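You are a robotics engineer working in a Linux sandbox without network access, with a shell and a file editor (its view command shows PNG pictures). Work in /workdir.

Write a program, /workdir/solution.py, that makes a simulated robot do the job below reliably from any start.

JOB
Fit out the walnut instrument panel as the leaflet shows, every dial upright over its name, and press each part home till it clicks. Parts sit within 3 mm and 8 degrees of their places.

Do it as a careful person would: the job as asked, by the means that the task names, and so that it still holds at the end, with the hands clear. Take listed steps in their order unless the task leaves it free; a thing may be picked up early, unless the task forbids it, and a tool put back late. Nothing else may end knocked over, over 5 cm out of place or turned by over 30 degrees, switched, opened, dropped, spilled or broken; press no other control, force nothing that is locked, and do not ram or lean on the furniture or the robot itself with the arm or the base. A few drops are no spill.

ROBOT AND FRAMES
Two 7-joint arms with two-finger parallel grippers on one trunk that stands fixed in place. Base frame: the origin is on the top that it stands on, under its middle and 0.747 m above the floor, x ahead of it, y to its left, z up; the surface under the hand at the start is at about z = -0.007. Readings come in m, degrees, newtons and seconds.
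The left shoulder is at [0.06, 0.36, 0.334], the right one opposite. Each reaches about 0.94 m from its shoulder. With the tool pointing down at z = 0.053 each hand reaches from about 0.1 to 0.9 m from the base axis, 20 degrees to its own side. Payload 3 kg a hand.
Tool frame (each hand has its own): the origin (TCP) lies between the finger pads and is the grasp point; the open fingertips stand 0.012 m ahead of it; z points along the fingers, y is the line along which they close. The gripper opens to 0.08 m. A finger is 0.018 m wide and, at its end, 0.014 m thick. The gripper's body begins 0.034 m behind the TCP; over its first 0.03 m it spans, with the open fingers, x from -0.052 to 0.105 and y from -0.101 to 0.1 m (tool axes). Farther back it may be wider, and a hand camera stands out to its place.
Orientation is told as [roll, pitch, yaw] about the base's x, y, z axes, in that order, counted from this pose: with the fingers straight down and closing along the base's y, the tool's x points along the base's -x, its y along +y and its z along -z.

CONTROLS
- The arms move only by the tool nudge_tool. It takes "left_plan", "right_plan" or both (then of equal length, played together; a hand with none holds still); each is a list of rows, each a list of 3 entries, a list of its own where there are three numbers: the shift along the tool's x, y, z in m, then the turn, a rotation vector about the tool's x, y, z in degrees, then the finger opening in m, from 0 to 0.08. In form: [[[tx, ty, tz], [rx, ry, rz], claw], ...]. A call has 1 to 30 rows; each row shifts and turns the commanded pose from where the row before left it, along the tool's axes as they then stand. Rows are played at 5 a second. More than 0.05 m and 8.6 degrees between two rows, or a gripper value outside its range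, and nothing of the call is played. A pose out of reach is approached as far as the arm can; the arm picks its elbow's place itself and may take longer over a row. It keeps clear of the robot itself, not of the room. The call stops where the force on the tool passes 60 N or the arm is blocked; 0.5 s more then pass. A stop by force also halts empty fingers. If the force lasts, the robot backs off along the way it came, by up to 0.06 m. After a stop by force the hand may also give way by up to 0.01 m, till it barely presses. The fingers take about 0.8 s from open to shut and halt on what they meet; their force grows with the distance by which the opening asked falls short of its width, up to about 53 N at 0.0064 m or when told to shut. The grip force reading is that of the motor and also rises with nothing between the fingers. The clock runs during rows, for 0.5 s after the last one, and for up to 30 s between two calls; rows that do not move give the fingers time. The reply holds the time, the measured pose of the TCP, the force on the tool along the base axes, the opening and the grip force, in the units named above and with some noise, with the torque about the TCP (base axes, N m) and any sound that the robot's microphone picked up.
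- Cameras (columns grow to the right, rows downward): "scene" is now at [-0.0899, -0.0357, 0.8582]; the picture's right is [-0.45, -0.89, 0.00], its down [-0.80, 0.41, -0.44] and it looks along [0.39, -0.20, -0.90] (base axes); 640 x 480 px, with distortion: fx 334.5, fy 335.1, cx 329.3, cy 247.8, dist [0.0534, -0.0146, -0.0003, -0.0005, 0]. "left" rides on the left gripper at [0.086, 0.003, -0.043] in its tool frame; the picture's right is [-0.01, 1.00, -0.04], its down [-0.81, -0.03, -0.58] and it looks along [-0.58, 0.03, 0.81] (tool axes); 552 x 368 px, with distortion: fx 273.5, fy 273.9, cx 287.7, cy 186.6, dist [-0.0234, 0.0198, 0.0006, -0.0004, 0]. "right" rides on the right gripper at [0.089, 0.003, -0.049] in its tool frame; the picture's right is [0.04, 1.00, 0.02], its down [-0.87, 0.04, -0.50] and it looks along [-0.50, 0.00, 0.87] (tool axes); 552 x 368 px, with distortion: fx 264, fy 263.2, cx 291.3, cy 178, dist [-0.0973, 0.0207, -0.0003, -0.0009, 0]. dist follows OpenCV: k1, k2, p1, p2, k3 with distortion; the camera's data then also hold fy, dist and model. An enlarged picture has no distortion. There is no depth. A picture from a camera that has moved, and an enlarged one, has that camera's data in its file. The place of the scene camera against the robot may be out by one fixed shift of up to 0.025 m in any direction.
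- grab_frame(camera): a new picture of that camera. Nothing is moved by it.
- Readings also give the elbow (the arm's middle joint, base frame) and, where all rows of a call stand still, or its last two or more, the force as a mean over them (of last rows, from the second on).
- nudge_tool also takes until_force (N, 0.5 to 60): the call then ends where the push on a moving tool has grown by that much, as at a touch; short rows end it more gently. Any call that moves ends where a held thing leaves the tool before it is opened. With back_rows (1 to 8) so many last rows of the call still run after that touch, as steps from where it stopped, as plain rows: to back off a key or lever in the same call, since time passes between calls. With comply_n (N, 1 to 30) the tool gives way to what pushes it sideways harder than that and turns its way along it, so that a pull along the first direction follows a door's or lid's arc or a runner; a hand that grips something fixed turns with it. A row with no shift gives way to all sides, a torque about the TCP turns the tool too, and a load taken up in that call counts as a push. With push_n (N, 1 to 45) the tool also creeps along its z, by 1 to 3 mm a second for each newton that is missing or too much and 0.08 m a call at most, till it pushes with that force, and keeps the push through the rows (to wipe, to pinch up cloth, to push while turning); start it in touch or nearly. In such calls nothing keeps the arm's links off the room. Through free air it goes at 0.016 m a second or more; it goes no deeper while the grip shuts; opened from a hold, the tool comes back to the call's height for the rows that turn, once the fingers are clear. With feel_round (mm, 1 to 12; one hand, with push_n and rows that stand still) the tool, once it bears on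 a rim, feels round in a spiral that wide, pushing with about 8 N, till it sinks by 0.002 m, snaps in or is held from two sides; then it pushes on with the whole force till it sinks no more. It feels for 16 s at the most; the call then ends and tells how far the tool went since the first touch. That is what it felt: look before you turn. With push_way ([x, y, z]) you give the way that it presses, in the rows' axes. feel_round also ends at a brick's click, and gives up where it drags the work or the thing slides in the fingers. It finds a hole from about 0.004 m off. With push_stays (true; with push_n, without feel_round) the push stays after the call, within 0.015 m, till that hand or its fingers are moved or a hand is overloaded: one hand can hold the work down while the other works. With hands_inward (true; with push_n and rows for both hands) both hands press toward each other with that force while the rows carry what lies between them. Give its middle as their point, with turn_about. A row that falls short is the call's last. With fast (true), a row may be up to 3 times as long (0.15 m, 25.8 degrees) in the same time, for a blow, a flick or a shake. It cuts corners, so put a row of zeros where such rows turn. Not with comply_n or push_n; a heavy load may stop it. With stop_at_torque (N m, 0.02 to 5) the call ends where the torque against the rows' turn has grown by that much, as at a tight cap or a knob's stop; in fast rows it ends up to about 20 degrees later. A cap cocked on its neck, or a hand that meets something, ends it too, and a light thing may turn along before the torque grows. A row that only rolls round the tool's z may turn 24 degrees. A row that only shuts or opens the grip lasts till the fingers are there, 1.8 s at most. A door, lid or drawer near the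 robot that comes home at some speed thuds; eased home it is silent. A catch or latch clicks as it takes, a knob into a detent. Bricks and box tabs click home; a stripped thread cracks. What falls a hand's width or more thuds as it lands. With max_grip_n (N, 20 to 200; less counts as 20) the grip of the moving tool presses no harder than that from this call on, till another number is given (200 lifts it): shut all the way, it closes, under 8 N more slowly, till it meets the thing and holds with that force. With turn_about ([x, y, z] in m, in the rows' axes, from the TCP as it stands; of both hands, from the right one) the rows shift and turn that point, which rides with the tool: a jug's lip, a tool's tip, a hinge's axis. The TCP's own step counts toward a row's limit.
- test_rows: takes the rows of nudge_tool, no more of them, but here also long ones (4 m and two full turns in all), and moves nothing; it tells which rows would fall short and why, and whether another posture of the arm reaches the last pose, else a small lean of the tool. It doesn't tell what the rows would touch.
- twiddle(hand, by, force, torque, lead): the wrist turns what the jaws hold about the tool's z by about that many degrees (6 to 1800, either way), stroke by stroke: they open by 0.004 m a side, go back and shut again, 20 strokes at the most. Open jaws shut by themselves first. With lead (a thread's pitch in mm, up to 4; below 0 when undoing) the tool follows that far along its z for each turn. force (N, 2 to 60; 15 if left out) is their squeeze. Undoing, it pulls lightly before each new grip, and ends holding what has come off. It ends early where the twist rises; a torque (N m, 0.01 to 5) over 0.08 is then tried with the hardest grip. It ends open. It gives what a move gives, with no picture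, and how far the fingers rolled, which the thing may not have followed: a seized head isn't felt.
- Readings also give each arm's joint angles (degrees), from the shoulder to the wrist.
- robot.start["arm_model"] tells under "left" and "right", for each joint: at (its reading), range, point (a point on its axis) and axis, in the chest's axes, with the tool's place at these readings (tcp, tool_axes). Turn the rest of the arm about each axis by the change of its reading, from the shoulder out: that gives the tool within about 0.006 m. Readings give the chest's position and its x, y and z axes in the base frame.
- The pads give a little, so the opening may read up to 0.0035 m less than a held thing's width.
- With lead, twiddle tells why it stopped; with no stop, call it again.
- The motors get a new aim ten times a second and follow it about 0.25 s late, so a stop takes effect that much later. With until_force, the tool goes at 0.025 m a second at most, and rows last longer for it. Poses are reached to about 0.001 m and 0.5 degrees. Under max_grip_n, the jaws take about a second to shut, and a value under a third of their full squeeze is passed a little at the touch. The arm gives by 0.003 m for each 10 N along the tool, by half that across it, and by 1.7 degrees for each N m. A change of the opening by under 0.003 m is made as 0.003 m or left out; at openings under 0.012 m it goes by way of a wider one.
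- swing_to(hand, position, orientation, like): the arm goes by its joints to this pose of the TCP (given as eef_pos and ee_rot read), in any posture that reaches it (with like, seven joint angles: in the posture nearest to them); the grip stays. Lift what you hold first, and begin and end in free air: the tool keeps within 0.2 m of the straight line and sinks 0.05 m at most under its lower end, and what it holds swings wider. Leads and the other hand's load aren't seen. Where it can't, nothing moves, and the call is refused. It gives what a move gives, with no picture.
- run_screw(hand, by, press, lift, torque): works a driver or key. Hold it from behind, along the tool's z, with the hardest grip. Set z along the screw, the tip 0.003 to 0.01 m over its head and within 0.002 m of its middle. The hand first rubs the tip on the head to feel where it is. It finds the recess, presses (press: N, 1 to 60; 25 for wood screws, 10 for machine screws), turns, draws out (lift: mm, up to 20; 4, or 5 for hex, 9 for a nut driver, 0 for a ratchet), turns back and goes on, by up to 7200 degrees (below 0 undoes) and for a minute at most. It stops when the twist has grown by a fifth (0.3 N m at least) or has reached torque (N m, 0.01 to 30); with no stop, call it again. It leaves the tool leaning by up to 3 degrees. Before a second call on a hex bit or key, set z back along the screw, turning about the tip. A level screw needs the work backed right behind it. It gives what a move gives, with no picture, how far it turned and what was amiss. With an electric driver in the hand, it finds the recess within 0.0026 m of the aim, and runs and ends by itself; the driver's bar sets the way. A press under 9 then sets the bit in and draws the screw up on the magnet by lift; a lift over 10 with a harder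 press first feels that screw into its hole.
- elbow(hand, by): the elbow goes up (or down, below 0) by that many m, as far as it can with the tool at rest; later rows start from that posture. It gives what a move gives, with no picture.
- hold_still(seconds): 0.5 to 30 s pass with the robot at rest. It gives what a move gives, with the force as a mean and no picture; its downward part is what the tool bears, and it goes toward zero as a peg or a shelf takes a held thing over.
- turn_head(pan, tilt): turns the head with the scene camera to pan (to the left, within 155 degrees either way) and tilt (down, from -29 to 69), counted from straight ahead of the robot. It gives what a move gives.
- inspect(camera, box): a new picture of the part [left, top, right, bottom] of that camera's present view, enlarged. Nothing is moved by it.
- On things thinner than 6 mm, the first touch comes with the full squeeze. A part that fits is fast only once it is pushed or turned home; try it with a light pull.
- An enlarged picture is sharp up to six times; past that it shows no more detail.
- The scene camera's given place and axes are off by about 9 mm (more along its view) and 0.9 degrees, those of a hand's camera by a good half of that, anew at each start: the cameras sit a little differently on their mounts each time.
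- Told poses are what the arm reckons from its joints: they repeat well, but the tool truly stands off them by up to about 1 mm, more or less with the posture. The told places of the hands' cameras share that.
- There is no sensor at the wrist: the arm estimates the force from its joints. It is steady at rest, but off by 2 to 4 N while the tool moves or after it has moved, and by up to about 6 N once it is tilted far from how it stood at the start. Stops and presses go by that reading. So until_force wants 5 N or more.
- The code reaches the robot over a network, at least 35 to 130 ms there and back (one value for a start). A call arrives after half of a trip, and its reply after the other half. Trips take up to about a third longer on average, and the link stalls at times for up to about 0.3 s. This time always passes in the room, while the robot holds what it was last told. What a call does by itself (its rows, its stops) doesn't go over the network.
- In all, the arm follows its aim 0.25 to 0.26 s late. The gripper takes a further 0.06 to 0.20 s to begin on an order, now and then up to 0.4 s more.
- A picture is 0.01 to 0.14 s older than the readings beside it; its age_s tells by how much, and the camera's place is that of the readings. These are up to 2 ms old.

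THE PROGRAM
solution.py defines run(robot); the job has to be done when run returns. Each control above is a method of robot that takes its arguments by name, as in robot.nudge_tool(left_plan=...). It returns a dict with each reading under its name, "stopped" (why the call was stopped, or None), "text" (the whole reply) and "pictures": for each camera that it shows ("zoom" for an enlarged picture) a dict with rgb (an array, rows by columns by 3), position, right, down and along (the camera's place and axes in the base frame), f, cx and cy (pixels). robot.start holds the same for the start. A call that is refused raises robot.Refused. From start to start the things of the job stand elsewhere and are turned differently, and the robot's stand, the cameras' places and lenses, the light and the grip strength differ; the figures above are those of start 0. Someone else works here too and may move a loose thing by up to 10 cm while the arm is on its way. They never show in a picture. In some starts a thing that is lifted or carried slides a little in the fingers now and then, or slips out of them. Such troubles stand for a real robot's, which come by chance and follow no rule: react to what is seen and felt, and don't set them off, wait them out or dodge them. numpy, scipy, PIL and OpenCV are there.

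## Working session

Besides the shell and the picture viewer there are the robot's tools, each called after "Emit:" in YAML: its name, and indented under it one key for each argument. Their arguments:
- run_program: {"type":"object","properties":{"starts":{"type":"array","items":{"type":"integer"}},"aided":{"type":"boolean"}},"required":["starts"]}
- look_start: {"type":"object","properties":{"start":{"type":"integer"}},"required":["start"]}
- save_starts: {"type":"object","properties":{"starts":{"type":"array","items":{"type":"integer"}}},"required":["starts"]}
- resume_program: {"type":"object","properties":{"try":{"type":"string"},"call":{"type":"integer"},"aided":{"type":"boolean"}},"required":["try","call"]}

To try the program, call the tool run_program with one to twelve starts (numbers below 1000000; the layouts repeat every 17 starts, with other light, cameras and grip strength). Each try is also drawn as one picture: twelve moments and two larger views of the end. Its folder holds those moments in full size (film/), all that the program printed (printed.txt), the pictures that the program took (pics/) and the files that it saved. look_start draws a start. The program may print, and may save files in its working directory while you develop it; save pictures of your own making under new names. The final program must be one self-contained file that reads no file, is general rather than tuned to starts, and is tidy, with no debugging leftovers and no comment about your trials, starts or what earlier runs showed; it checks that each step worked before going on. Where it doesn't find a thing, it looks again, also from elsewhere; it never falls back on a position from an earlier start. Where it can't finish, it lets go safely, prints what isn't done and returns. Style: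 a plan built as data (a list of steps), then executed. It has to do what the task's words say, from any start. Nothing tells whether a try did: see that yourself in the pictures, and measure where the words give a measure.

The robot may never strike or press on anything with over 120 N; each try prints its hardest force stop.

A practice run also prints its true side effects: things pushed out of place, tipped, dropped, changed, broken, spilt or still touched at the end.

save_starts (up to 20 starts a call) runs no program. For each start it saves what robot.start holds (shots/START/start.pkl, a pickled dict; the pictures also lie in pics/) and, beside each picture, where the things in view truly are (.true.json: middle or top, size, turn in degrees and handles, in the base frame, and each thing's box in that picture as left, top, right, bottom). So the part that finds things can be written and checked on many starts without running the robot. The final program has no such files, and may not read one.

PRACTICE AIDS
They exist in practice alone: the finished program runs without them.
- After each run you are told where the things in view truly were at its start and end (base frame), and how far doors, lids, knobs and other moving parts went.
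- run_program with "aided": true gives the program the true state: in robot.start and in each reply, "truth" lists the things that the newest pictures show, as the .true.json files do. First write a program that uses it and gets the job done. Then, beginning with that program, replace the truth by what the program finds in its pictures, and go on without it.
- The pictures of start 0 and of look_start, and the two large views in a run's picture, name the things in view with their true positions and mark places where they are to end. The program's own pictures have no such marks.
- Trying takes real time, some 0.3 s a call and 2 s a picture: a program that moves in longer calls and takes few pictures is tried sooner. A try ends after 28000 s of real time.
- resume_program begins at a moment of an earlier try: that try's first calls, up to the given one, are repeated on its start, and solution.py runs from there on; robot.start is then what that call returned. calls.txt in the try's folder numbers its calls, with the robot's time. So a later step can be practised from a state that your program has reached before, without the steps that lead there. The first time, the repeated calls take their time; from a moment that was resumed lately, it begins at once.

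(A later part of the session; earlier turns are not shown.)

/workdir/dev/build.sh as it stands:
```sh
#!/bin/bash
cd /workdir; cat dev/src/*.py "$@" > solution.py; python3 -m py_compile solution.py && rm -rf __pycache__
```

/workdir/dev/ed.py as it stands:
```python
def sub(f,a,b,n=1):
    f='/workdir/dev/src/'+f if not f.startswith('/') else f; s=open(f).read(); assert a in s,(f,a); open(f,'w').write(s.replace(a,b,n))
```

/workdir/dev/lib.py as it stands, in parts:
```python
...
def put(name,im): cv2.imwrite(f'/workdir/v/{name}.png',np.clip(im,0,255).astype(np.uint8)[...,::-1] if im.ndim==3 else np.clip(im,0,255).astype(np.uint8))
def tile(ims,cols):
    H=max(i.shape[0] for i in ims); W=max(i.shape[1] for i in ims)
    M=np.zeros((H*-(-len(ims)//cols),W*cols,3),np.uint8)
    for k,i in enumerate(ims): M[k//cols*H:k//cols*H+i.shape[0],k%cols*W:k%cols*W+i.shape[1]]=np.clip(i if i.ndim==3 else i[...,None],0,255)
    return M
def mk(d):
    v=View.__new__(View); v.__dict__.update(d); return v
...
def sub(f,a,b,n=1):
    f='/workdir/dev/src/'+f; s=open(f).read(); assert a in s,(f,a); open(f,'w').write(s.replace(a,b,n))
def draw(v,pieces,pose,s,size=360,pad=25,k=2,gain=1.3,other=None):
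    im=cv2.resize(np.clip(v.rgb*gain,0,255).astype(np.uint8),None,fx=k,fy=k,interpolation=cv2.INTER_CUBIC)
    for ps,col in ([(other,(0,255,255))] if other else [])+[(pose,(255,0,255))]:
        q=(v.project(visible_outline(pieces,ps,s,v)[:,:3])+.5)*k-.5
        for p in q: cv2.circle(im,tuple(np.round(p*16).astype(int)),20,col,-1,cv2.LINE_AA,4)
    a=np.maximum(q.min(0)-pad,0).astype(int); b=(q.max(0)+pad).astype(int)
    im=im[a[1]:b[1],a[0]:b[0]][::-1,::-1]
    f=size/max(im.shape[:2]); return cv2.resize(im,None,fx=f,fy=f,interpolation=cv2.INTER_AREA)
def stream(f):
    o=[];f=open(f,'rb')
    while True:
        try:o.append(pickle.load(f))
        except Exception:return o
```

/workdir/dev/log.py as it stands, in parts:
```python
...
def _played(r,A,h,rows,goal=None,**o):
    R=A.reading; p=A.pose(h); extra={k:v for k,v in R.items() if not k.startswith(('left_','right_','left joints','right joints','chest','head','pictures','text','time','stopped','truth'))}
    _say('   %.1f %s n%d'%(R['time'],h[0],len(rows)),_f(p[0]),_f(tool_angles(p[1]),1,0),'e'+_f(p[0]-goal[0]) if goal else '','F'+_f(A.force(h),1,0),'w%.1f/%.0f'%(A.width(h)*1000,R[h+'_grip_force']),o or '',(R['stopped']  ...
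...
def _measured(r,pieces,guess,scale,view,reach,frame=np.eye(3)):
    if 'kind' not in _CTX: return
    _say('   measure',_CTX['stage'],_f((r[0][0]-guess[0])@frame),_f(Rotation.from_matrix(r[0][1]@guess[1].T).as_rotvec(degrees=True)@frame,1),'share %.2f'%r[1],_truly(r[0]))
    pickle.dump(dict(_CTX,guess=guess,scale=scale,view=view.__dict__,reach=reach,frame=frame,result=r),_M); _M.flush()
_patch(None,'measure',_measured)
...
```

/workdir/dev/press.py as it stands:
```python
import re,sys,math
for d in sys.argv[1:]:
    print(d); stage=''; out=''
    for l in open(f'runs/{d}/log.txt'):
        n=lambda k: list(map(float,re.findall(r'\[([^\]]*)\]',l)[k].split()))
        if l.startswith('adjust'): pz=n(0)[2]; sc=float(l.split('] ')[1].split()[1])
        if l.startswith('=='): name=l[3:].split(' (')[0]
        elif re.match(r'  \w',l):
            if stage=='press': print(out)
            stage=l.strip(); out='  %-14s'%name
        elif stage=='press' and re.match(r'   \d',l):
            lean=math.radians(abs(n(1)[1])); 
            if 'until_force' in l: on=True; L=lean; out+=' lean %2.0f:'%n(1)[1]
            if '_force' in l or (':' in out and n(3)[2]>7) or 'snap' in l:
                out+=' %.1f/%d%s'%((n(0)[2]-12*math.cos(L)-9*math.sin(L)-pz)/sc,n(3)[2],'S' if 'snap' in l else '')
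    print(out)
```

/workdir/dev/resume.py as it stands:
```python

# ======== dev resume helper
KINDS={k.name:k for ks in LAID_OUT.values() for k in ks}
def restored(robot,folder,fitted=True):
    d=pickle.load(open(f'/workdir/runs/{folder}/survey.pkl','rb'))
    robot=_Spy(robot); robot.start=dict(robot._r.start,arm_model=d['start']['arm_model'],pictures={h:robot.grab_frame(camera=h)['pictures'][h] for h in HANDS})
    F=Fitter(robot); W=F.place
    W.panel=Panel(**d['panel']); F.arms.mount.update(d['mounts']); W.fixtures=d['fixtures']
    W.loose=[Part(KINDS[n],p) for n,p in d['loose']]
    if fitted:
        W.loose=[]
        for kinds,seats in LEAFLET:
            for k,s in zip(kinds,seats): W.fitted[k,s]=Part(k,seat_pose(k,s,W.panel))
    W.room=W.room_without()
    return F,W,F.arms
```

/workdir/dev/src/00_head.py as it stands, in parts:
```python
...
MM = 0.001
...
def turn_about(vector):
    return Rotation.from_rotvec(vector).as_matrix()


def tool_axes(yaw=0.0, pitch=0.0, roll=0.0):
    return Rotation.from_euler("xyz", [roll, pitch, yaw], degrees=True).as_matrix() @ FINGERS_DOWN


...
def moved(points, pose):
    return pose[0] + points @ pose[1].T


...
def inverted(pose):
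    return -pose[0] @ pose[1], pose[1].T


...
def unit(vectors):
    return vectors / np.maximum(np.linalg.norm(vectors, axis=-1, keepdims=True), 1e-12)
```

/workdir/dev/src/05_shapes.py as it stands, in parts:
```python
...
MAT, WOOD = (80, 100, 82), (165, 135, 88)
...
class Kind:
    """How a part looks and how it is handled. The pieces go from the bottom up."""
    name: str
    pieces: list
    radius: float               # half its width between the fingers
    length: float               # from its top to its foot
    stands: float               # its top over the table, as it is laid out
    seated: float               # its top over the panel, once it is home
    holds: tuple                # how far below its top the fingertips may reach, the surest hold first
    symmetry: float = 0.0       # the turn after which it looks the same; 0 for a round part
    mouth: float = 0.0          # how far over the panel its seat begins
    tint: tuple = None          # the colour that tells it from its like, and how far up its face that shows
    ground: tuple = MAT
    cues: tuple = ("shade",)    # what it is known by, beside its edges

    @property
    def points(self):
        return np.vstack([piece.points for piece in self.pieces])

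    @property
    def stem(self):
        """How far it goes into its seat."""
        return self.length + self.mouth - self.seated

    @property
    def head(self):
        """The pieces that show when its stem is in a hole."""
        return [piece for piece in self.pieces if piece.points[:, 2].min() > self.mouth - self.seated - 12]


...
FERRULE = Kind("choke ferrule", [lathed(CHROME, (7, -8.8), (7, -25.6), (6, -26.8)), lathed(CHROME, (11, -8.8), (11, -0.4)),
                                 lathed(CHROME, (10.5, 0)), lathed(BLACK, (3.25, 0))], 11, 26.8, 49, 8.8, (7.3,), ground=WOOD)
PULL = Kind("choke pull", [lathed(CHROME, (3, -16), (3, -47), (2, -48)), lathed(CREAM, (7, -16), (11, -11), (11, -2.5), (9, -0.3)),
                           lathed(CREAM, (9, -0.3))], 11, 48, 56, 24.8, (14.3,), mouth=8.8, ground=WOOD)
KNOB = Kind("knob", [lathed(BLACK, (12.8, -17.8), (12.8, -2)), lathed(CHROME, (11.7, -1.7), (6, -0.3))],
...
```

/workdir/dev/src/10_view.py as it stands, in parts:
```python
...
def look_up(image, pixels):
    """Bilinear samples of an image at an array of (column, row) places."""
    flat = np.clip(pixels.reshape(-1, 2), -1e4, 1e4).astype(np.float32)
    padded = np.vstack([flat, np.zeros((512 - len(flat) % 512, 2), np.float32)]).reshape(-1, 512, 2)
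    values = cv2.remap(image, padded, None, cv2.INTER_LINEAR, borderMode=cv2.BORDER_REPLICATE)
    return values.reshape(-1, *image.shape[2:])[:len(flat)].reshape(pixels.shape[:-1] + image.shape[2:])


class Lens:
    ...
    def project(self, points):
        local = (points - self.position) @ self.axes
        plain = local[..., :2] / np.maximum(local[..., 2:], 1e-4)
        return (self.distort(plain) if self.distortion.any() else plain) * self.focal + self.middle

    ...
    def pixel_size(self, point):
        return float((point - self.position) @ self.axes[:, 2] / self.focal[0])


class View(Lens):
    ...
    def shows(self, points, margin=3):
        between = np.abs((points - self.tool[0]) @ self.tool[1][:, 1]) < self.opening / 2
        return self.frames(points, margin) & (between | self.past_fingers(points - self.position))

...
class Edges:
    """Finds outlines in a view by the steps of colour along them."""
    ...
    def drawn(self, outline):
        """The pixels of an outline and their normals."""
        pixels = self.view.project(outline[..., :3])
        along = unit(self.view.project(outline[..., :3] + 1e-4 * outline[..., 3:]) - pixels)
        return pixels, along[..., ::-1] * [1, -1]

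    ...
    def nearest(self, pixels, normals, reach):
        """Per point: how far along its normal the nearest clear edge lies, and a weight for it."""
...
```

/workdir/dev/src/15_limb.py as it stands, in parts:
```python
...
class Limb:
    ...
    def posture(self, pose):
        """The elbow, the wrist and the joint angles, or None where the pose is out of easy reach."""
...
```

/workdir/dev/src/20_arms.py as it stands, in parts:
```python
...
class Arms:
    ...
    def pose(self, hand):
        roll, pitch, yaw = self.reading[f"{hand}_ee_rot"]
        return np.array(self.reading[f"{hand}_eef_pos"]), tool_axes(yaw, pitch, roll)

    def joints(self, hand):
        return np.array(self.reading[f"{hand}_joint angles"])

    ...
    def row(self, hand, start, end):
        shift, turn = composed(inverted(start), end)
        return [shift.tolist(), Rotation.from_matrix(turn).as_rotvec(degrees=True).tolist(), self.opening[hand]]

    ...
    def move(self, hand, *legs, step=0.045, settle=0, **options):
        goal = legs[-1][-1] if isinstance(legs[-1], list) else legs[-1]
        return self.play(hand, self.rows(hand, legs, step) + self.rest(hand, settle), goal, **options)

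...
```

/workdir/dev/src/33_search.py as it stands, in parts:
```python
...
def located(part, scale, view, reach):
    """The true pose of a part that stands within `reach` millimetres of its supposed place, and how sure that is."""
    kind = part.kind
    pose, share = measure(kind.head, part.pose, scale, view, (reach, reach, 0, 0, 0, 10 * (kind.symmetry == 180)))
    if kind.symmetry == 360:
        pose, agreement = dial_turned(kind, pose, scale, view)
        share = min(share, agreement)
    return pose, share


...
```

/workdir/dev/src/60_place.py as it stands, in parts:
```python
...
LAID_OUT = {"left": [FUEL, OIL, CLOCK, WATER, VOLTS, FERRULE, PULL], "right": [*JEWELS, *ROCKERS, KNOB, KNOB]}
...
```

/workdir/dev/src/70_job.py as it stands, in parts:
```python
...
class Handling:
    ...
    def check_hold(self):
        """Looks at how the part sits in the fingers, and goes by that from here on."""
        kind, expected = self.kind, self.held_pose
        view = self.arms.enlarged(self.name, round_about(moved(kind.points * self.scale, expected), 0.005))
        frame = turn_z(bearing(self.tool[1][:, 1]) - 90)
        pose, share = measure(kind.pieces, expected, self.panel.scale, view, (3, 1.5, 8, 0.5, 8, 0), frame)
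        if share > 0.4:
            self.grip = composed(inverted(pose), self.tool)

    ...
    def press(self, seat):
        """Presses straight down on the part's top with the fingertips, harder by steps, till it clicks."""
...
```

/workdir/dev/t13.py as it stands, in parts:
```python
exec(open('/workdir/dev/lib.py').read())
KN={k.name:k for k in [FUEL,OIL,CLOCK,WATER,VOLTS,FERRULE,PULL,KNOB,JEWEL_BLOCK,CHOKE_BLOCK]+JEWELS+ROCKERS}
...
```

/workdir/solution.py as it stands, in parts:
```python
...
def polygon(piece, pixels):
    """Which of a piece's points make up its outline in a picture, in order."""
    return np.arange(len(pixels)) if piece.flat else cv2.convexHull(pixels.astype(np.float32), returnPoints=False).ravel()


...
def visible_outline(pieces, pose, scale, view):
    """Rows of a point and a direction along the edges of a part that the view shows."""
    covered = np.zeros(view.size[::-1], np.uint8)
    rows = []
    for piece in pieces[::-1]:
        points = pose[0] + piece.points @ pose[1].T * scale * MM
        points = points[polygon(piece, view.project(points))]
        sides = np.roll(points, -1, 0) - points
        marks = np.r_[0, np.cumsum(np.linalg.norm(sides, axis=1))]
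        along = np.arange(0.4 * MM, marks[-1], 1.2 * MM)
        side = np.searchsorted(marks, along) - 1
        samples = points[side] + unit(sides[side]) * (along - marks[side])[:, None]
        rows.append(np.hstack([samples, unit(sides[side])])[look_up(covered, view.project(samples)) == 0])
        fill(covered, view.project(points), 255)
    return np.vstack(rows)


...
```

View /workdir/runs/028_start2/side.png

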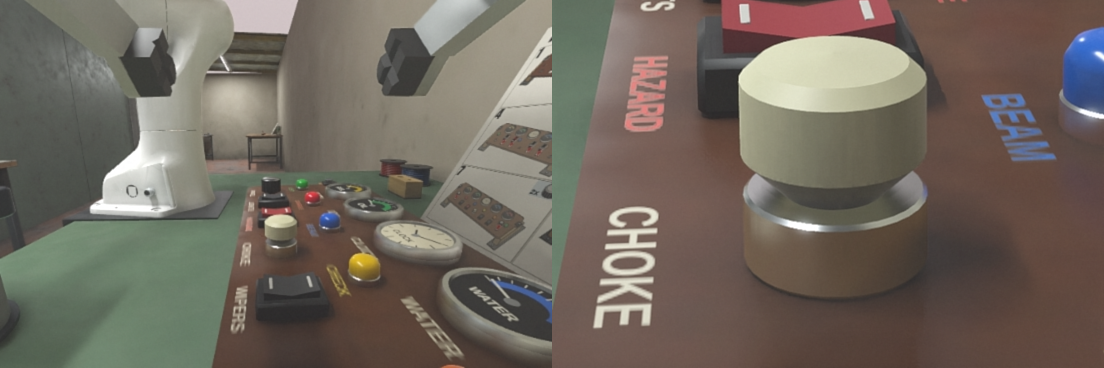

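```bash
cd /workdir && grep -c heard runs/028_start2/log.txt; awk '/== blue jewel/{p=1} /let_go/{p=0} p' runs/024_start2/log.txt | cut -c1-125 | sed "s/'until_force'//" | sed -n '9,40p';  awk '/== blue jewel/{p=1} /let_go/{p=0} p' runs/024_start0/log.txt | cut -c1-125 | sed "s/'until_force'//"| sed -n '3,40p'
```

```text
0
  check_hold
   measure check_hold [-0.7 -0.1 0.9] [0.0 0.2 -0.0] share 0.69 TRUE blue warning jewel d[0 -1 0] yaw 48.0/2 tilt 0
   406.9 r n3 [296.6 50.1 97.6] [3 7 0] e[0.3 0.4 -0.7] F[-0 0 2] w14.8/41   
   408.2 r n6 [297.1 50.1 93.6] [2 8 0] e[0.8 0.4 17.9] F[-0 -2 3] w14.8/41 {: 8.0} stopped in row 4 (right hand
   409.5 r n5 [297.0 50.0 93.3] [2 8 0] e[-0.1 -0.1 17.6] F[0 -2 3] w14.8/41 {: 14} stopped in row 3 (right hand
   410.9 r n5 [296.8 50.2 93.3] [3 7 -0] e[-0.2 0.2 17.6] F[1 -3 3] w14.8/41 {: 20} stopped in row 4 (right hand
   411.7 r n1 [296.5 50.0 96.3] [3 7 -0] e[-0.3 -0.2 0.0] F[0 -1 2] w14.8/41   
   412.5 r n1 [297.2 49.1 97.9] [3 8 -0] e[-0.6 -0.6 -0.4] F[2 -2 2] w14.8/41   
   414.0 r n6 [297.3 50.1 93.3] [3 8 -0] e[-0.5 0.4 17.6] F[1 1 2] w14.8/41 {: 8.0} stopped in row 4 (right hand
   415.2 r n5 [297.3 50.1 93.3] [2 8 0] e[0.0 0.0 17.6] F[0 -0 1] w14.8/41 {: 14} stopped in row 3 (right hand):
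   416.6 r n5 [297.2 50.0 93.4] [2 8 0] e[-0.1 -0.1 17.7] F[0 -0 3] w14.8/41 {: 20} stopped in row 4 (right hand
   417.4 r n1 [298.3 50.4 96.2] [2 8 0] e[1.1 0.4 -0.2] F[1 1 1] w14.8/41   
   418.2 r n1 [297.2 50.0 98.2] [3 7 0] e[0.2 -1.0 -0.1] F[1 2 2] w14.8/40   
   419.6 r n6 [297.2 50.8 93.8] [3 7 0] e[0.2 -0.2 18.1] F[-1 0 4] w14.8/41 {: 8.0} stopped in row 4 (right hand
   420.9 r n5 [297.4 50.9 93.9] [3 8 -0] e[0.2 0.1 18.2] F[0 0 3] w14.8/41 {: 14} stopped in row 3 (right hand):
   422.2 r n5 [297.3 50.9 93.7] [3 8 -0] e[-0.1 0.0 18.0] F[0 -0 2] w14.8/41 {: 20} stopped in row 4 (right hand
   423.0 r n1 [297.3 51.0 97.1] [3 8 -0] e[0.0 0.1 0.4] F[0 -1 2] w14.8/41   
   423.8 r n1 [295.1 51.1 98.0] [2 8 0] e[-0.4 0.1 -0.3] F[-0 0 2] w14.8/42   
   425.2 r n6 [295.4 50.8 94.0] [2 8 0] e[-0.1 -0.2 18.3] F[-0 1 2] w14.8/40 {: 8.0} stopped in row 4 (right han
   426.4 r n5 [296.1 51.0 93.4] [3 8 0] e[0.7 0.2 17.7] F[-1 -1 2] w14.8/41 {: 14} stopped in row 3 (right hand)
   428.0 r n5 [296.2 50.3 76.7] [3 8 -0] e[0.1 -0.7 1.0] F[5 -4 6] w15.1/41 {: 20}  
   391.7 r n28 [126.5 -631.7 76.7] [59 -22 0] e[0.3 -0.0 -0.9] F[1 -0 0] w29.9/0   
   measure take [0.6 1.6 0.0] [-0.0 0.0 0.0] share 0.56 TRUE blue warning jewel d[-1 -2 1] yaw 149.0/-91 tilt 0
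   394.2 r n9 [126.9 -630.5 38.7] [59 -22 0] e[0.1 -0.4 -0.4] F[1 1 0] w29.9/0 {: 8.0}  
   395.3 r n1 [126.9 -630.5 38.6] [59 -22 0] e[0.1 -0.2 -0.3] F[1 1 0] w17.7/53   
  insert
   402.9 r n32 [301.7 -175.3 123.1] [179 -22 0] e[-0.2 0.5 -1.2] F[-1 -0 -1] w17.7/52   
  check_hold
   measure check_hold [-0.0 0.1 0.1] [-0.0 0.5 0.0] share 0.83 TRUE blue warning jewel d[3 0 0] yaw -92.0/179 tilt 0
   404.1 r n3 [302.1 -175.7 109.7] [179 -22 0] e[0.2 -0.0 -0.5] F[-2 -0 -1] w17.7/53   
   405.5 r n7 [302.4 -175.4 105.6] [179 -22 -0] e[0.5 0.3 21.1] F[-1 -0 -1] w17.7/52 {: 8.0} stopped in row 4 (r
   406.7 r n6 [302.7 -175.3 105.6] [179 -22 -0] e[0.3 0.1 21.1] F[-0 0 -2] w17.7/53 {: 14} stopped in row 3 (rig
   407.9 r n6 [302.5 -176.0 105.4] [179 -23 0] e[-0.2 -0.7 20.9] F[-1 0 4] w17.7/53 {: 20} stopped in row 3 (rig
   408.7 r n1 [301.5 -175.5 108.4] [179 -23 0] e[-1.0 0.5 0.0] F[-1 1 -2] w17.7/53   
   409.4 r n1 [303.2 -175.6 110.5] [179 -22 -0] e[-0.2 0.1 0.3] F[-1 1 -1] w17.7/53   
   410.9 r n8 [303.7 -175.5 105.4] [179 -22 -0] e[0.3 0.2 20.9] F[0 2 1] w17.7/53 {: 8.0} stopped in row 5 (righ
   412.1 r n6 [303.9 -175.4 105.4] [179 -22 -0] e[0.2 0.1 20.9] F[-0 2 1] w17.7/53 {: 14} stopped in row 3 (righ
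   413.3 r n6 [304.5 -175.1 105.5] [179 -23 0] e[0.6 0.3 21.0] F[0 2 -0] w17.7/53 {: 20} stopped in row 3 (right
   414.1 r n1 [303.1 -175.4 108.3] [179 -22 -0] e[-1.4 -0.3 -0.2] F[-0 2 -1] w17.7/53   
   414.8 r n1 [302.2 -174.9 110.2] [179 -22 0] e[-0.4 -0.5 0.0] F[-0 2 -1] w17.7/53   
   416.4 r n8 [303.0 -174.3 105.4] [179 -22 -0] e[0.4 0.1 20.9] F[-1 2 0] w17.7/53 {: 8.0} stopped in row 5 (rig
   417.6 r n6 [303.4 -174.1 105.4] [179 -23 -0] e[0.4 0.2 20.9] F[0 1 0] w17.7/53 {: 14} stopped in row 3 (right
   418.8 r n6 [303.5 -174.3 105.3] [179 -23 0] e[0.1 -0.2 20.8] F[-0 1 -0] w17.7/53 {: 20} stopped in row 3 (rig
   419.6 r n1 [302.3 -174.5 108.2] [179 -22 -0] e[-1.2 -0.2 -0.1] F[0 2 0] w17.7/53   
   420.3 r n1 [301.2 -173.9 109.9] [179 -22 -0] e[0.1 0.5 -0.3] F[0 1 -0] w17.7/53   
   421.7 r n7 [300.4 -174.9 104.1] [179 -22 0] e[-0.7 -0.5 19.6] F[-1 1 1] w17.7/53 {: 8.0} stopped in row 4 (ri
   422.8 r n5 [300.2 -175.3 103.6] [179 -22 0] e[-0.2 -0.4 19.1] F[-1 1 -0] w17.7/54 {: 14} stopped in row 3 (ri
   424.0 r n5 [300.3 -175.1 103.7] [179 -22 0] e[0.1 0.2 19.2] F[-0 0 1] w17.7/53 {: 20} stopped in row 3 (right
   424.7 r n1 [301.0 -174.4 106.4] [179 -22 -0] e[0.7 0.7 -0.3] F[-1 1 -1] w17.7/53   
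   425.5 r n1 [300.6 -175.3 110.5] [179 -22 0] e[0.2 0.4 0.3] F[-0 1 -0] w17.7/53   
   427.1 r n8 [300.3 -175.4 103.8] [179 -22 0] e[-0.1 0.3 19.3] F[0 1 -0] w17.7/53 {: 8.0} stopped in row 5 (rig
   428.6 r n5 [300.2 -176.0 84.9] [179 -23 -0] e[-0.1 -0.6 0.4] F[-1 0 1] w17.7/52 {: 14}  
```

```bash
cd /workdir
cat > dev/x9.py <<'E'
def run(robot):
    F,W,A=restored(robot,'024_start2'); P=W.panel
    S=np.array([0.45,0,0.25])
    def why(h,poses):
        t=robot.test_rows(**{h+'_plan':[A.row(h,*q) for q in zip([A.aim[h],*poses],poses)]})
        return [str(v)[:110] for k,v in t.items() if 'short' in k]
    for gl in (90,60):
        g=(S,tool_axes(90,gl))
        A.opening['left']=0.012
        print('posture',A.limb['left'].posture(g))
        ok=A.move('left',(S+[0,0.1,0.2],tool_axes(45,30)),(S+[0,0,0.1],tool_axes(90,50)),g,settle=2); print('giver',gl,ok,A.joints('left'),A.reading['left_elbow'])
        for tl in (90,60,30,0):
            for op in (0.03,0.068):
                A.opening['right']=op; ax=tool_axes(-90,tl)
                print(gl,tl,op,A.limb['right'].posture((S,ax)) is not None,why('right',[(S+[0,-0.25,0.25],tool_axes(-45,20)),(S-0.15*ax[:,2],ax),(S,ax)]))
E
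dev/build.sh dev/log.py dev/resume.py dev/x9.py
```

```text
(no output)
```

Emit:
resume_program:
  try: "024_start2"
  call: 452

```text
start 2: the program ran to its end; ended at 834 s after 20 calls; force stops 0; side effects: none; picture: runs/029_start2/film.png
truly, at the start (base frame, m): cream choke pull middle [0.537, 0.379, 0.027], turned 19.0 degrees; fuel gauge middle [0.318, 0.433, 0.016], turned -60.0 degrees; oil gauge middle [0.204, 0.362, 0.02], turned -64.0 degrees; dash clock middle [0.216, 0.291, 0.023], turned -72.0 degrees; water gauge middle [0.463, 0.321, 0.018], turned -100.0 degrees; volt gauge middle [0.34, 0.331, 0.021], turned -87.0 degrees; green warning jewel middle [0.325, -0.323, 0.021], turned -152.0 degrees; red warning jewel middle [0.362, -0.327, 0.021], turned 54.0 degrees; blue warning jewel middle [0.367, -0.285, 0.021], turned 19.0 degrees; yellow warning jewel middle [0.33, -0.281, 0.021], turned -29.0 degrees; orange warning jewel middle [0.358, -0.368, 0.021], turned -35.0 degrees; green warning jewel middle [0.321, -0.364, 0.021], turned -143.0 degrees; black dash rocker middle [0.431, -0.242, 0.013], turned -91.0 degrees; red dash rocker middle [0.431, -0.293, 0.013], turned -107.0 degrees; black dash rocker middle [0.422, -0.362, 0.013], turned -61.0 degrees; black dash rocker middle [0.522, -0.253, 0.013], turned -118.0 degrees
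truly, at the end (base frame, m): cream choke pull middle [0.255, 0.012, 0.064], turned 20.0 degrees; fuel gauge middle [0.341, 0.158, 0.053], turned -86.0 degrees; oil gauge middle [0.344, 0.087, 0.05], turned -85.0 degrees; dash clock middle [0.347, 0.016, 0.046], turned -87.0 degrees; water gauge middle [0.35, -0.054, 0.051], turned -88.0 degrees; volt gauge middle [0.354, -0.125, 0.048], turned -88.0 degrees; green warning jewel middle [0.305, -0.163, 0.06], turned -152.0 degrees; red warning jewel middle [0.292, 0.12, 0.06], turned 25.0 degrees; blue warning jewel middle [0.295, 0.049, 0.06], turned 49.0 degrees; yellow warning jewel middle [0.299, -0.021, 0.06], turned -29.0 degrees; orange warning jewel middle [0.302, -0.092, 0.06], turned -34.0 degrees; green warning jewel middle [0.289, 0.191, 0.06], turned -148.0 degrees; black dash rocker middle [0.257, -0.041, 0.059], turned -87.0 degrees; red dash rocker middle [0.253, 0.065, 0.059], turned -87.0 degrees; black dash rocker middle [0.25, 0.118, 0.059], turned -88.0 degrees; black dash rocker middle [0.26, -0.094, 0.059], turned -88.0 degrees
posture None
solution.py:1656: UserWarning: Gimbal lock detected. Setting third angle to zero since it is not possible to uniquely determine all angles.
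  if after: after(r,*a,**k)
giver 90 True [ 43.   10.  -19.6 143.3 112.9  82.1  26.3] [0.175, 0.2909, 0.6319]
90 90 0.03 False []
90 90 0.068 False []
90 60 0.03 True []
90 60 0.068 True []
90 30 0.03 True []
90 30 0.068 True []
90 0 0.03 True []
90 0 0.068 True []
posture (array([0.1957104 , 0.41322227, 0.6262489 ]), array([0.38462495, 0.14983576, 0.40447796]), array([124.25765976, -23.18311337, -87.16585765, 141.22814641,
        81.27995108,  26.21122312,  48.00135969]))
giver 60 True [ 47.1  -0.3 -14.2 141.   93.5  46.9  46.9] [0.128, 0.317, 0.6509]
60 90 0.03 False []
60 90 0.068 False []
60 60 0.03 True []
60 60 0.068 True []
60 30 0.03 True []
60 30 0.068 True []
60 0 0.03 True ['row 2, 3 (row 2: the arm would meet the other arm; short by 0.036 m and 7.0 degrees; another posture of the ar']
60 0 0.068 True ['row 2, 3 (row 2: the arm would meet the other arm; short by 0.036 m and 7.0 degrees; another posture of the ar']
```

```bash
cd /workdir
cat > dev/src/32_fit.py <<'E'
# ---------------------------------------------------------------- measuring a part

def polygon(piece, pixels):
    """Which of a piece's points make up its outline in a picture, in order."""
    return np.arange(len(pixels)) if piece.flat else cv2.convexHull(pixels.astype(np.float32), returnPoints=False).ravel()


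def fill(image, pixels, value):
    cv2.fillPoly(image, [np.round(16 * np.clip(pixels, -2000, 2000)).astype(np.int32)], value, shift=4)


def far_to_near(pieces, level):
    """The pieces in the order in which they cover each other, for an eye at this level of the part."""
    above = [piece for piece in pieces if piece.points[:, 2].min() > level]
    return above[::-1] + [piece for piece in pieces if piece not in above]


def projected(pieces, pose, scale, view):
    """Each piece with the corners of its outline, from the farthest to the nearest."""
    for piece in far_to_near(pieces, moved(view.position, inverted(pose))[2] / (scale * MM)):
        points = moved(piece.points * scale * MM, pose)
        yield piece, points[polygon(piece, view.project(points))]


def visible_outline(pieces, pose, scale, view):
    """Rows of a point and a direction along the edges of a part that the view shows."""
    covered = np.zeros(view.size[::-1], np.uint8)
    rows = []
    for _, points in list(projected(pieces, pose, scale, view))[::-1]:
        sides = np.roll(points, -1, 0) - points
        marks = np.r_[0, np.cumsum(np.linalg.norm(sides, axis=1))]
        along = np.arange(0.4 * MM, marks[-1], 1.2 * MM)
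        side = np.searchsorted(marks, along) - 1
        samples = points[side] + unit(sides[side]) * (along - marks[side])[:, None]
        rows.append(np.hstack([samples, unit(sides[side])])[look_up(covered, view.project(samples)) == 0])
        fill(covered, view.project(points), 255)
    outline = np.vstack(rows)
    return outline[view.shows(outline[:, :3])]


class Fitting:
    """Lays the outline of a part on the edges in some views.

    A change of pose has six numbers: millimetres along the frame's axes, then degrees about them.
    """

    def __init__(self, pieces, scale, views, frame):
        self.pieces, self.scale, self.frame = pieces, scale, frame
        self.edges = [Edges(view, 1.2) for view in views]

    def changed(self, pose, change):
        return pose[0] + self.frame @ change[:3] * MM, turn_about(self.frame @ np.radians(change[3:])) @ pose[1]

    def outlines(self, pose):
        outlines = [(edges, visible_outline(self.pieces, pose, self.scale, edges.view)) for edges in self.edges]
        return [(edges, outline) for edges, outline in outlines if len(outline) > 20]

    def support(self, pose, changes):
        """How well the outline lies on edges after each of these changes."""
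        shifts = changes[:, None, :3] @ self.frame.T * MM
        turns = turn_about(np.radians(changes[:, 3:]) @ self.frame.T).transpose(0, 2, 1)
        total = np.zeros(len(changes))
        for edges, outline in self.outlines(pose):
            outline = outline[::len(outline) // 250 + 1]
            trials = np.concatenate([pose[0] + shifts + (outline[:, :3] - pose[0]) @ turns, outline[:, 3:] @ turns], -1)
            total += edges.support(*edges.drawn(trials))
        return total / len(self.edges)

    def misses(self, pose, reach):
        """Per point of the outline: how many pixels off its edge lies, a weight, and how a change moves it."""
        rows = [np.zeros((1, 8))]
        for edges, outline in self.outlines(pose):
            pixels, normals = edges.drawn(outline)
            local = moved(outline[:, :3], inverted(pose))
            slopes = [((edges.view.project(moved(local, self.changed(pose, change))) - pixels) * normals).sum(1) / 0.01
                      for change in 0.01 * np.eye(6)]
            rows.append(np.column_stack([*edges.nearest(pixels, normals, reach), *slopes]))
        rows = np.vstack(rows)
        return rows[:, 0], rows[:, 1], rows[:, 2:]


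def measure(pieces, guess, scale, views, reach, frame=np.eye(3)):
    """The pose in which the pieces fit the views best, up to a change of `reach` from the guess, and the share found."""
    fitting, reach = Fitting(pieces, scale, views, frame), np.array(reach, float)
    state = np.zeros(6)
    stride = max(1.5 * min(view.pixel_size(guess[0]) for view in views) / MM, 0.3, reach[:3].min() / 8)
    for steps in (np.array([stride] * 3 + [0] * 3), np.array([0] * 3 + [max(1, reach[3:].min() / 5)] * 3)):
        spans = [np.arange(-(span // step), span // step + 1) * step if step and span >= 2 else [0.0]
                 for span, step in zip(reach, steps)]
        changes = np.array(list(itertools.product(*spans)))
        doubt = 0.02 * (((state + changes) / (reach + 1e-3)) ** 2).sum(1)
        state = state + changes[np.argmax(fitting.support(fitting.changed(guess, state), changes) - doubt)]
    prior = 1 / (reach / 6 + 1e-4) ** 2
    for pixel_reach in (6, 4, 3, 3):
        offsets, weights, slopes = fitting.misses(fitting.changed(guess, state), pixel_reach)
        change = np.zeros(6)
        for _ in range(4):
            trust = weights / (1 + ((offsets - slopes @ change) / (pixel_reach / 4)) ** 2)
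            change = np.linalg.solve((slopes.T * trust) @ slopes + np.diag(prior), (slopes.T * trust) @ offsets - prior * state)
        state = state + change
    return fitting.changed(guess, state), float(np.mean((weights > 0.15) & (np.abs(offsets - slopes @ change) < 1.5)))


E
python3 - <<'E'
exec(open('dev/ed.py').read())
sub('33_search.py','scale, view, (reach, reach, 0','scale, [view], (reach, reach, 0')
sub('70_job.py','self.panel.scale, view, (3, 1.5','self.panel.scale, [view], (3, 1.5')
sub('/workdir/dev/log.py',"view=view.__dict__","views=[v.__dict__ for v in view]")
sub('/workdir/dev/log.py',"'stopped','truth'","'stopped','stops','truth'")
sub('05_shapes.py','49, 8.8, (7.3,)','49, 9, (7.5,)')
sub('05_shapes.py','24.8, (14.3,), mouth=8.8, ground=WOOD','25, (14.3,), mouth=9, clicks=False, ground=WOOD')
sub('05_shapes.py','''    tint: tuple = None ''','''    clicks: bool = True         # whether its seat has a catch; the choke pull slides freely in its ferrule
    tint: tuple = None ''')
E
cat > dev/t20.py <<'E'
exec(open('dev/lib.py').read())
KINDS={k.name:k for ks in LAID_OUT.values() for k in ks}
ims=[]
for r in ('024_start2','024_start0','024_start4'):
  for m in stream(f'runs/{r}/measures.pkl'):
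    k=KINDS[m['kind']]; v=mk(m['view']); P=k.pieces if m['stage']=='check_hold' else k.head
    t=time.time(); p,s=measure(P,m['guess'],m['scale'],[v],m['reach'],m['frame'])
    d=np.linalg.norm(p[0]-m['result'][0][0])*1000
    if d>0.3 or abs(s-m['result'][1])>.05: print(r,m['kind'],m['stage'],'%.1f %.2f %.2f %.1fs'%(d,s,m['result'][1],time.time()-t))
    if m['stage']=='check_hold' and (s<0.5 or np.linalg.norm(p[0]-m['guess'][0])>0.003): ims.append(draw(v,P,p,m['scale'],size=280,other=m['guess'])); print('shown',r,m['kind'],round(s,2))
put('a',tile(ims,4))
E
python3 dev/t20.py
```

```text
024_start2 red jewel check_hold 1.2 0.78 0.90 0.0s
shown 024_start2 black rocker 0.46
shown 024_start2 knob 0.48
shown 024_start2 knob 0.46
shown 024_start0 yellow jewel 0.44
shown 024_start0 black rocker 0.35
shown 024_start0 black rocker 0.31
shown 024_start0 knob 0.65
```

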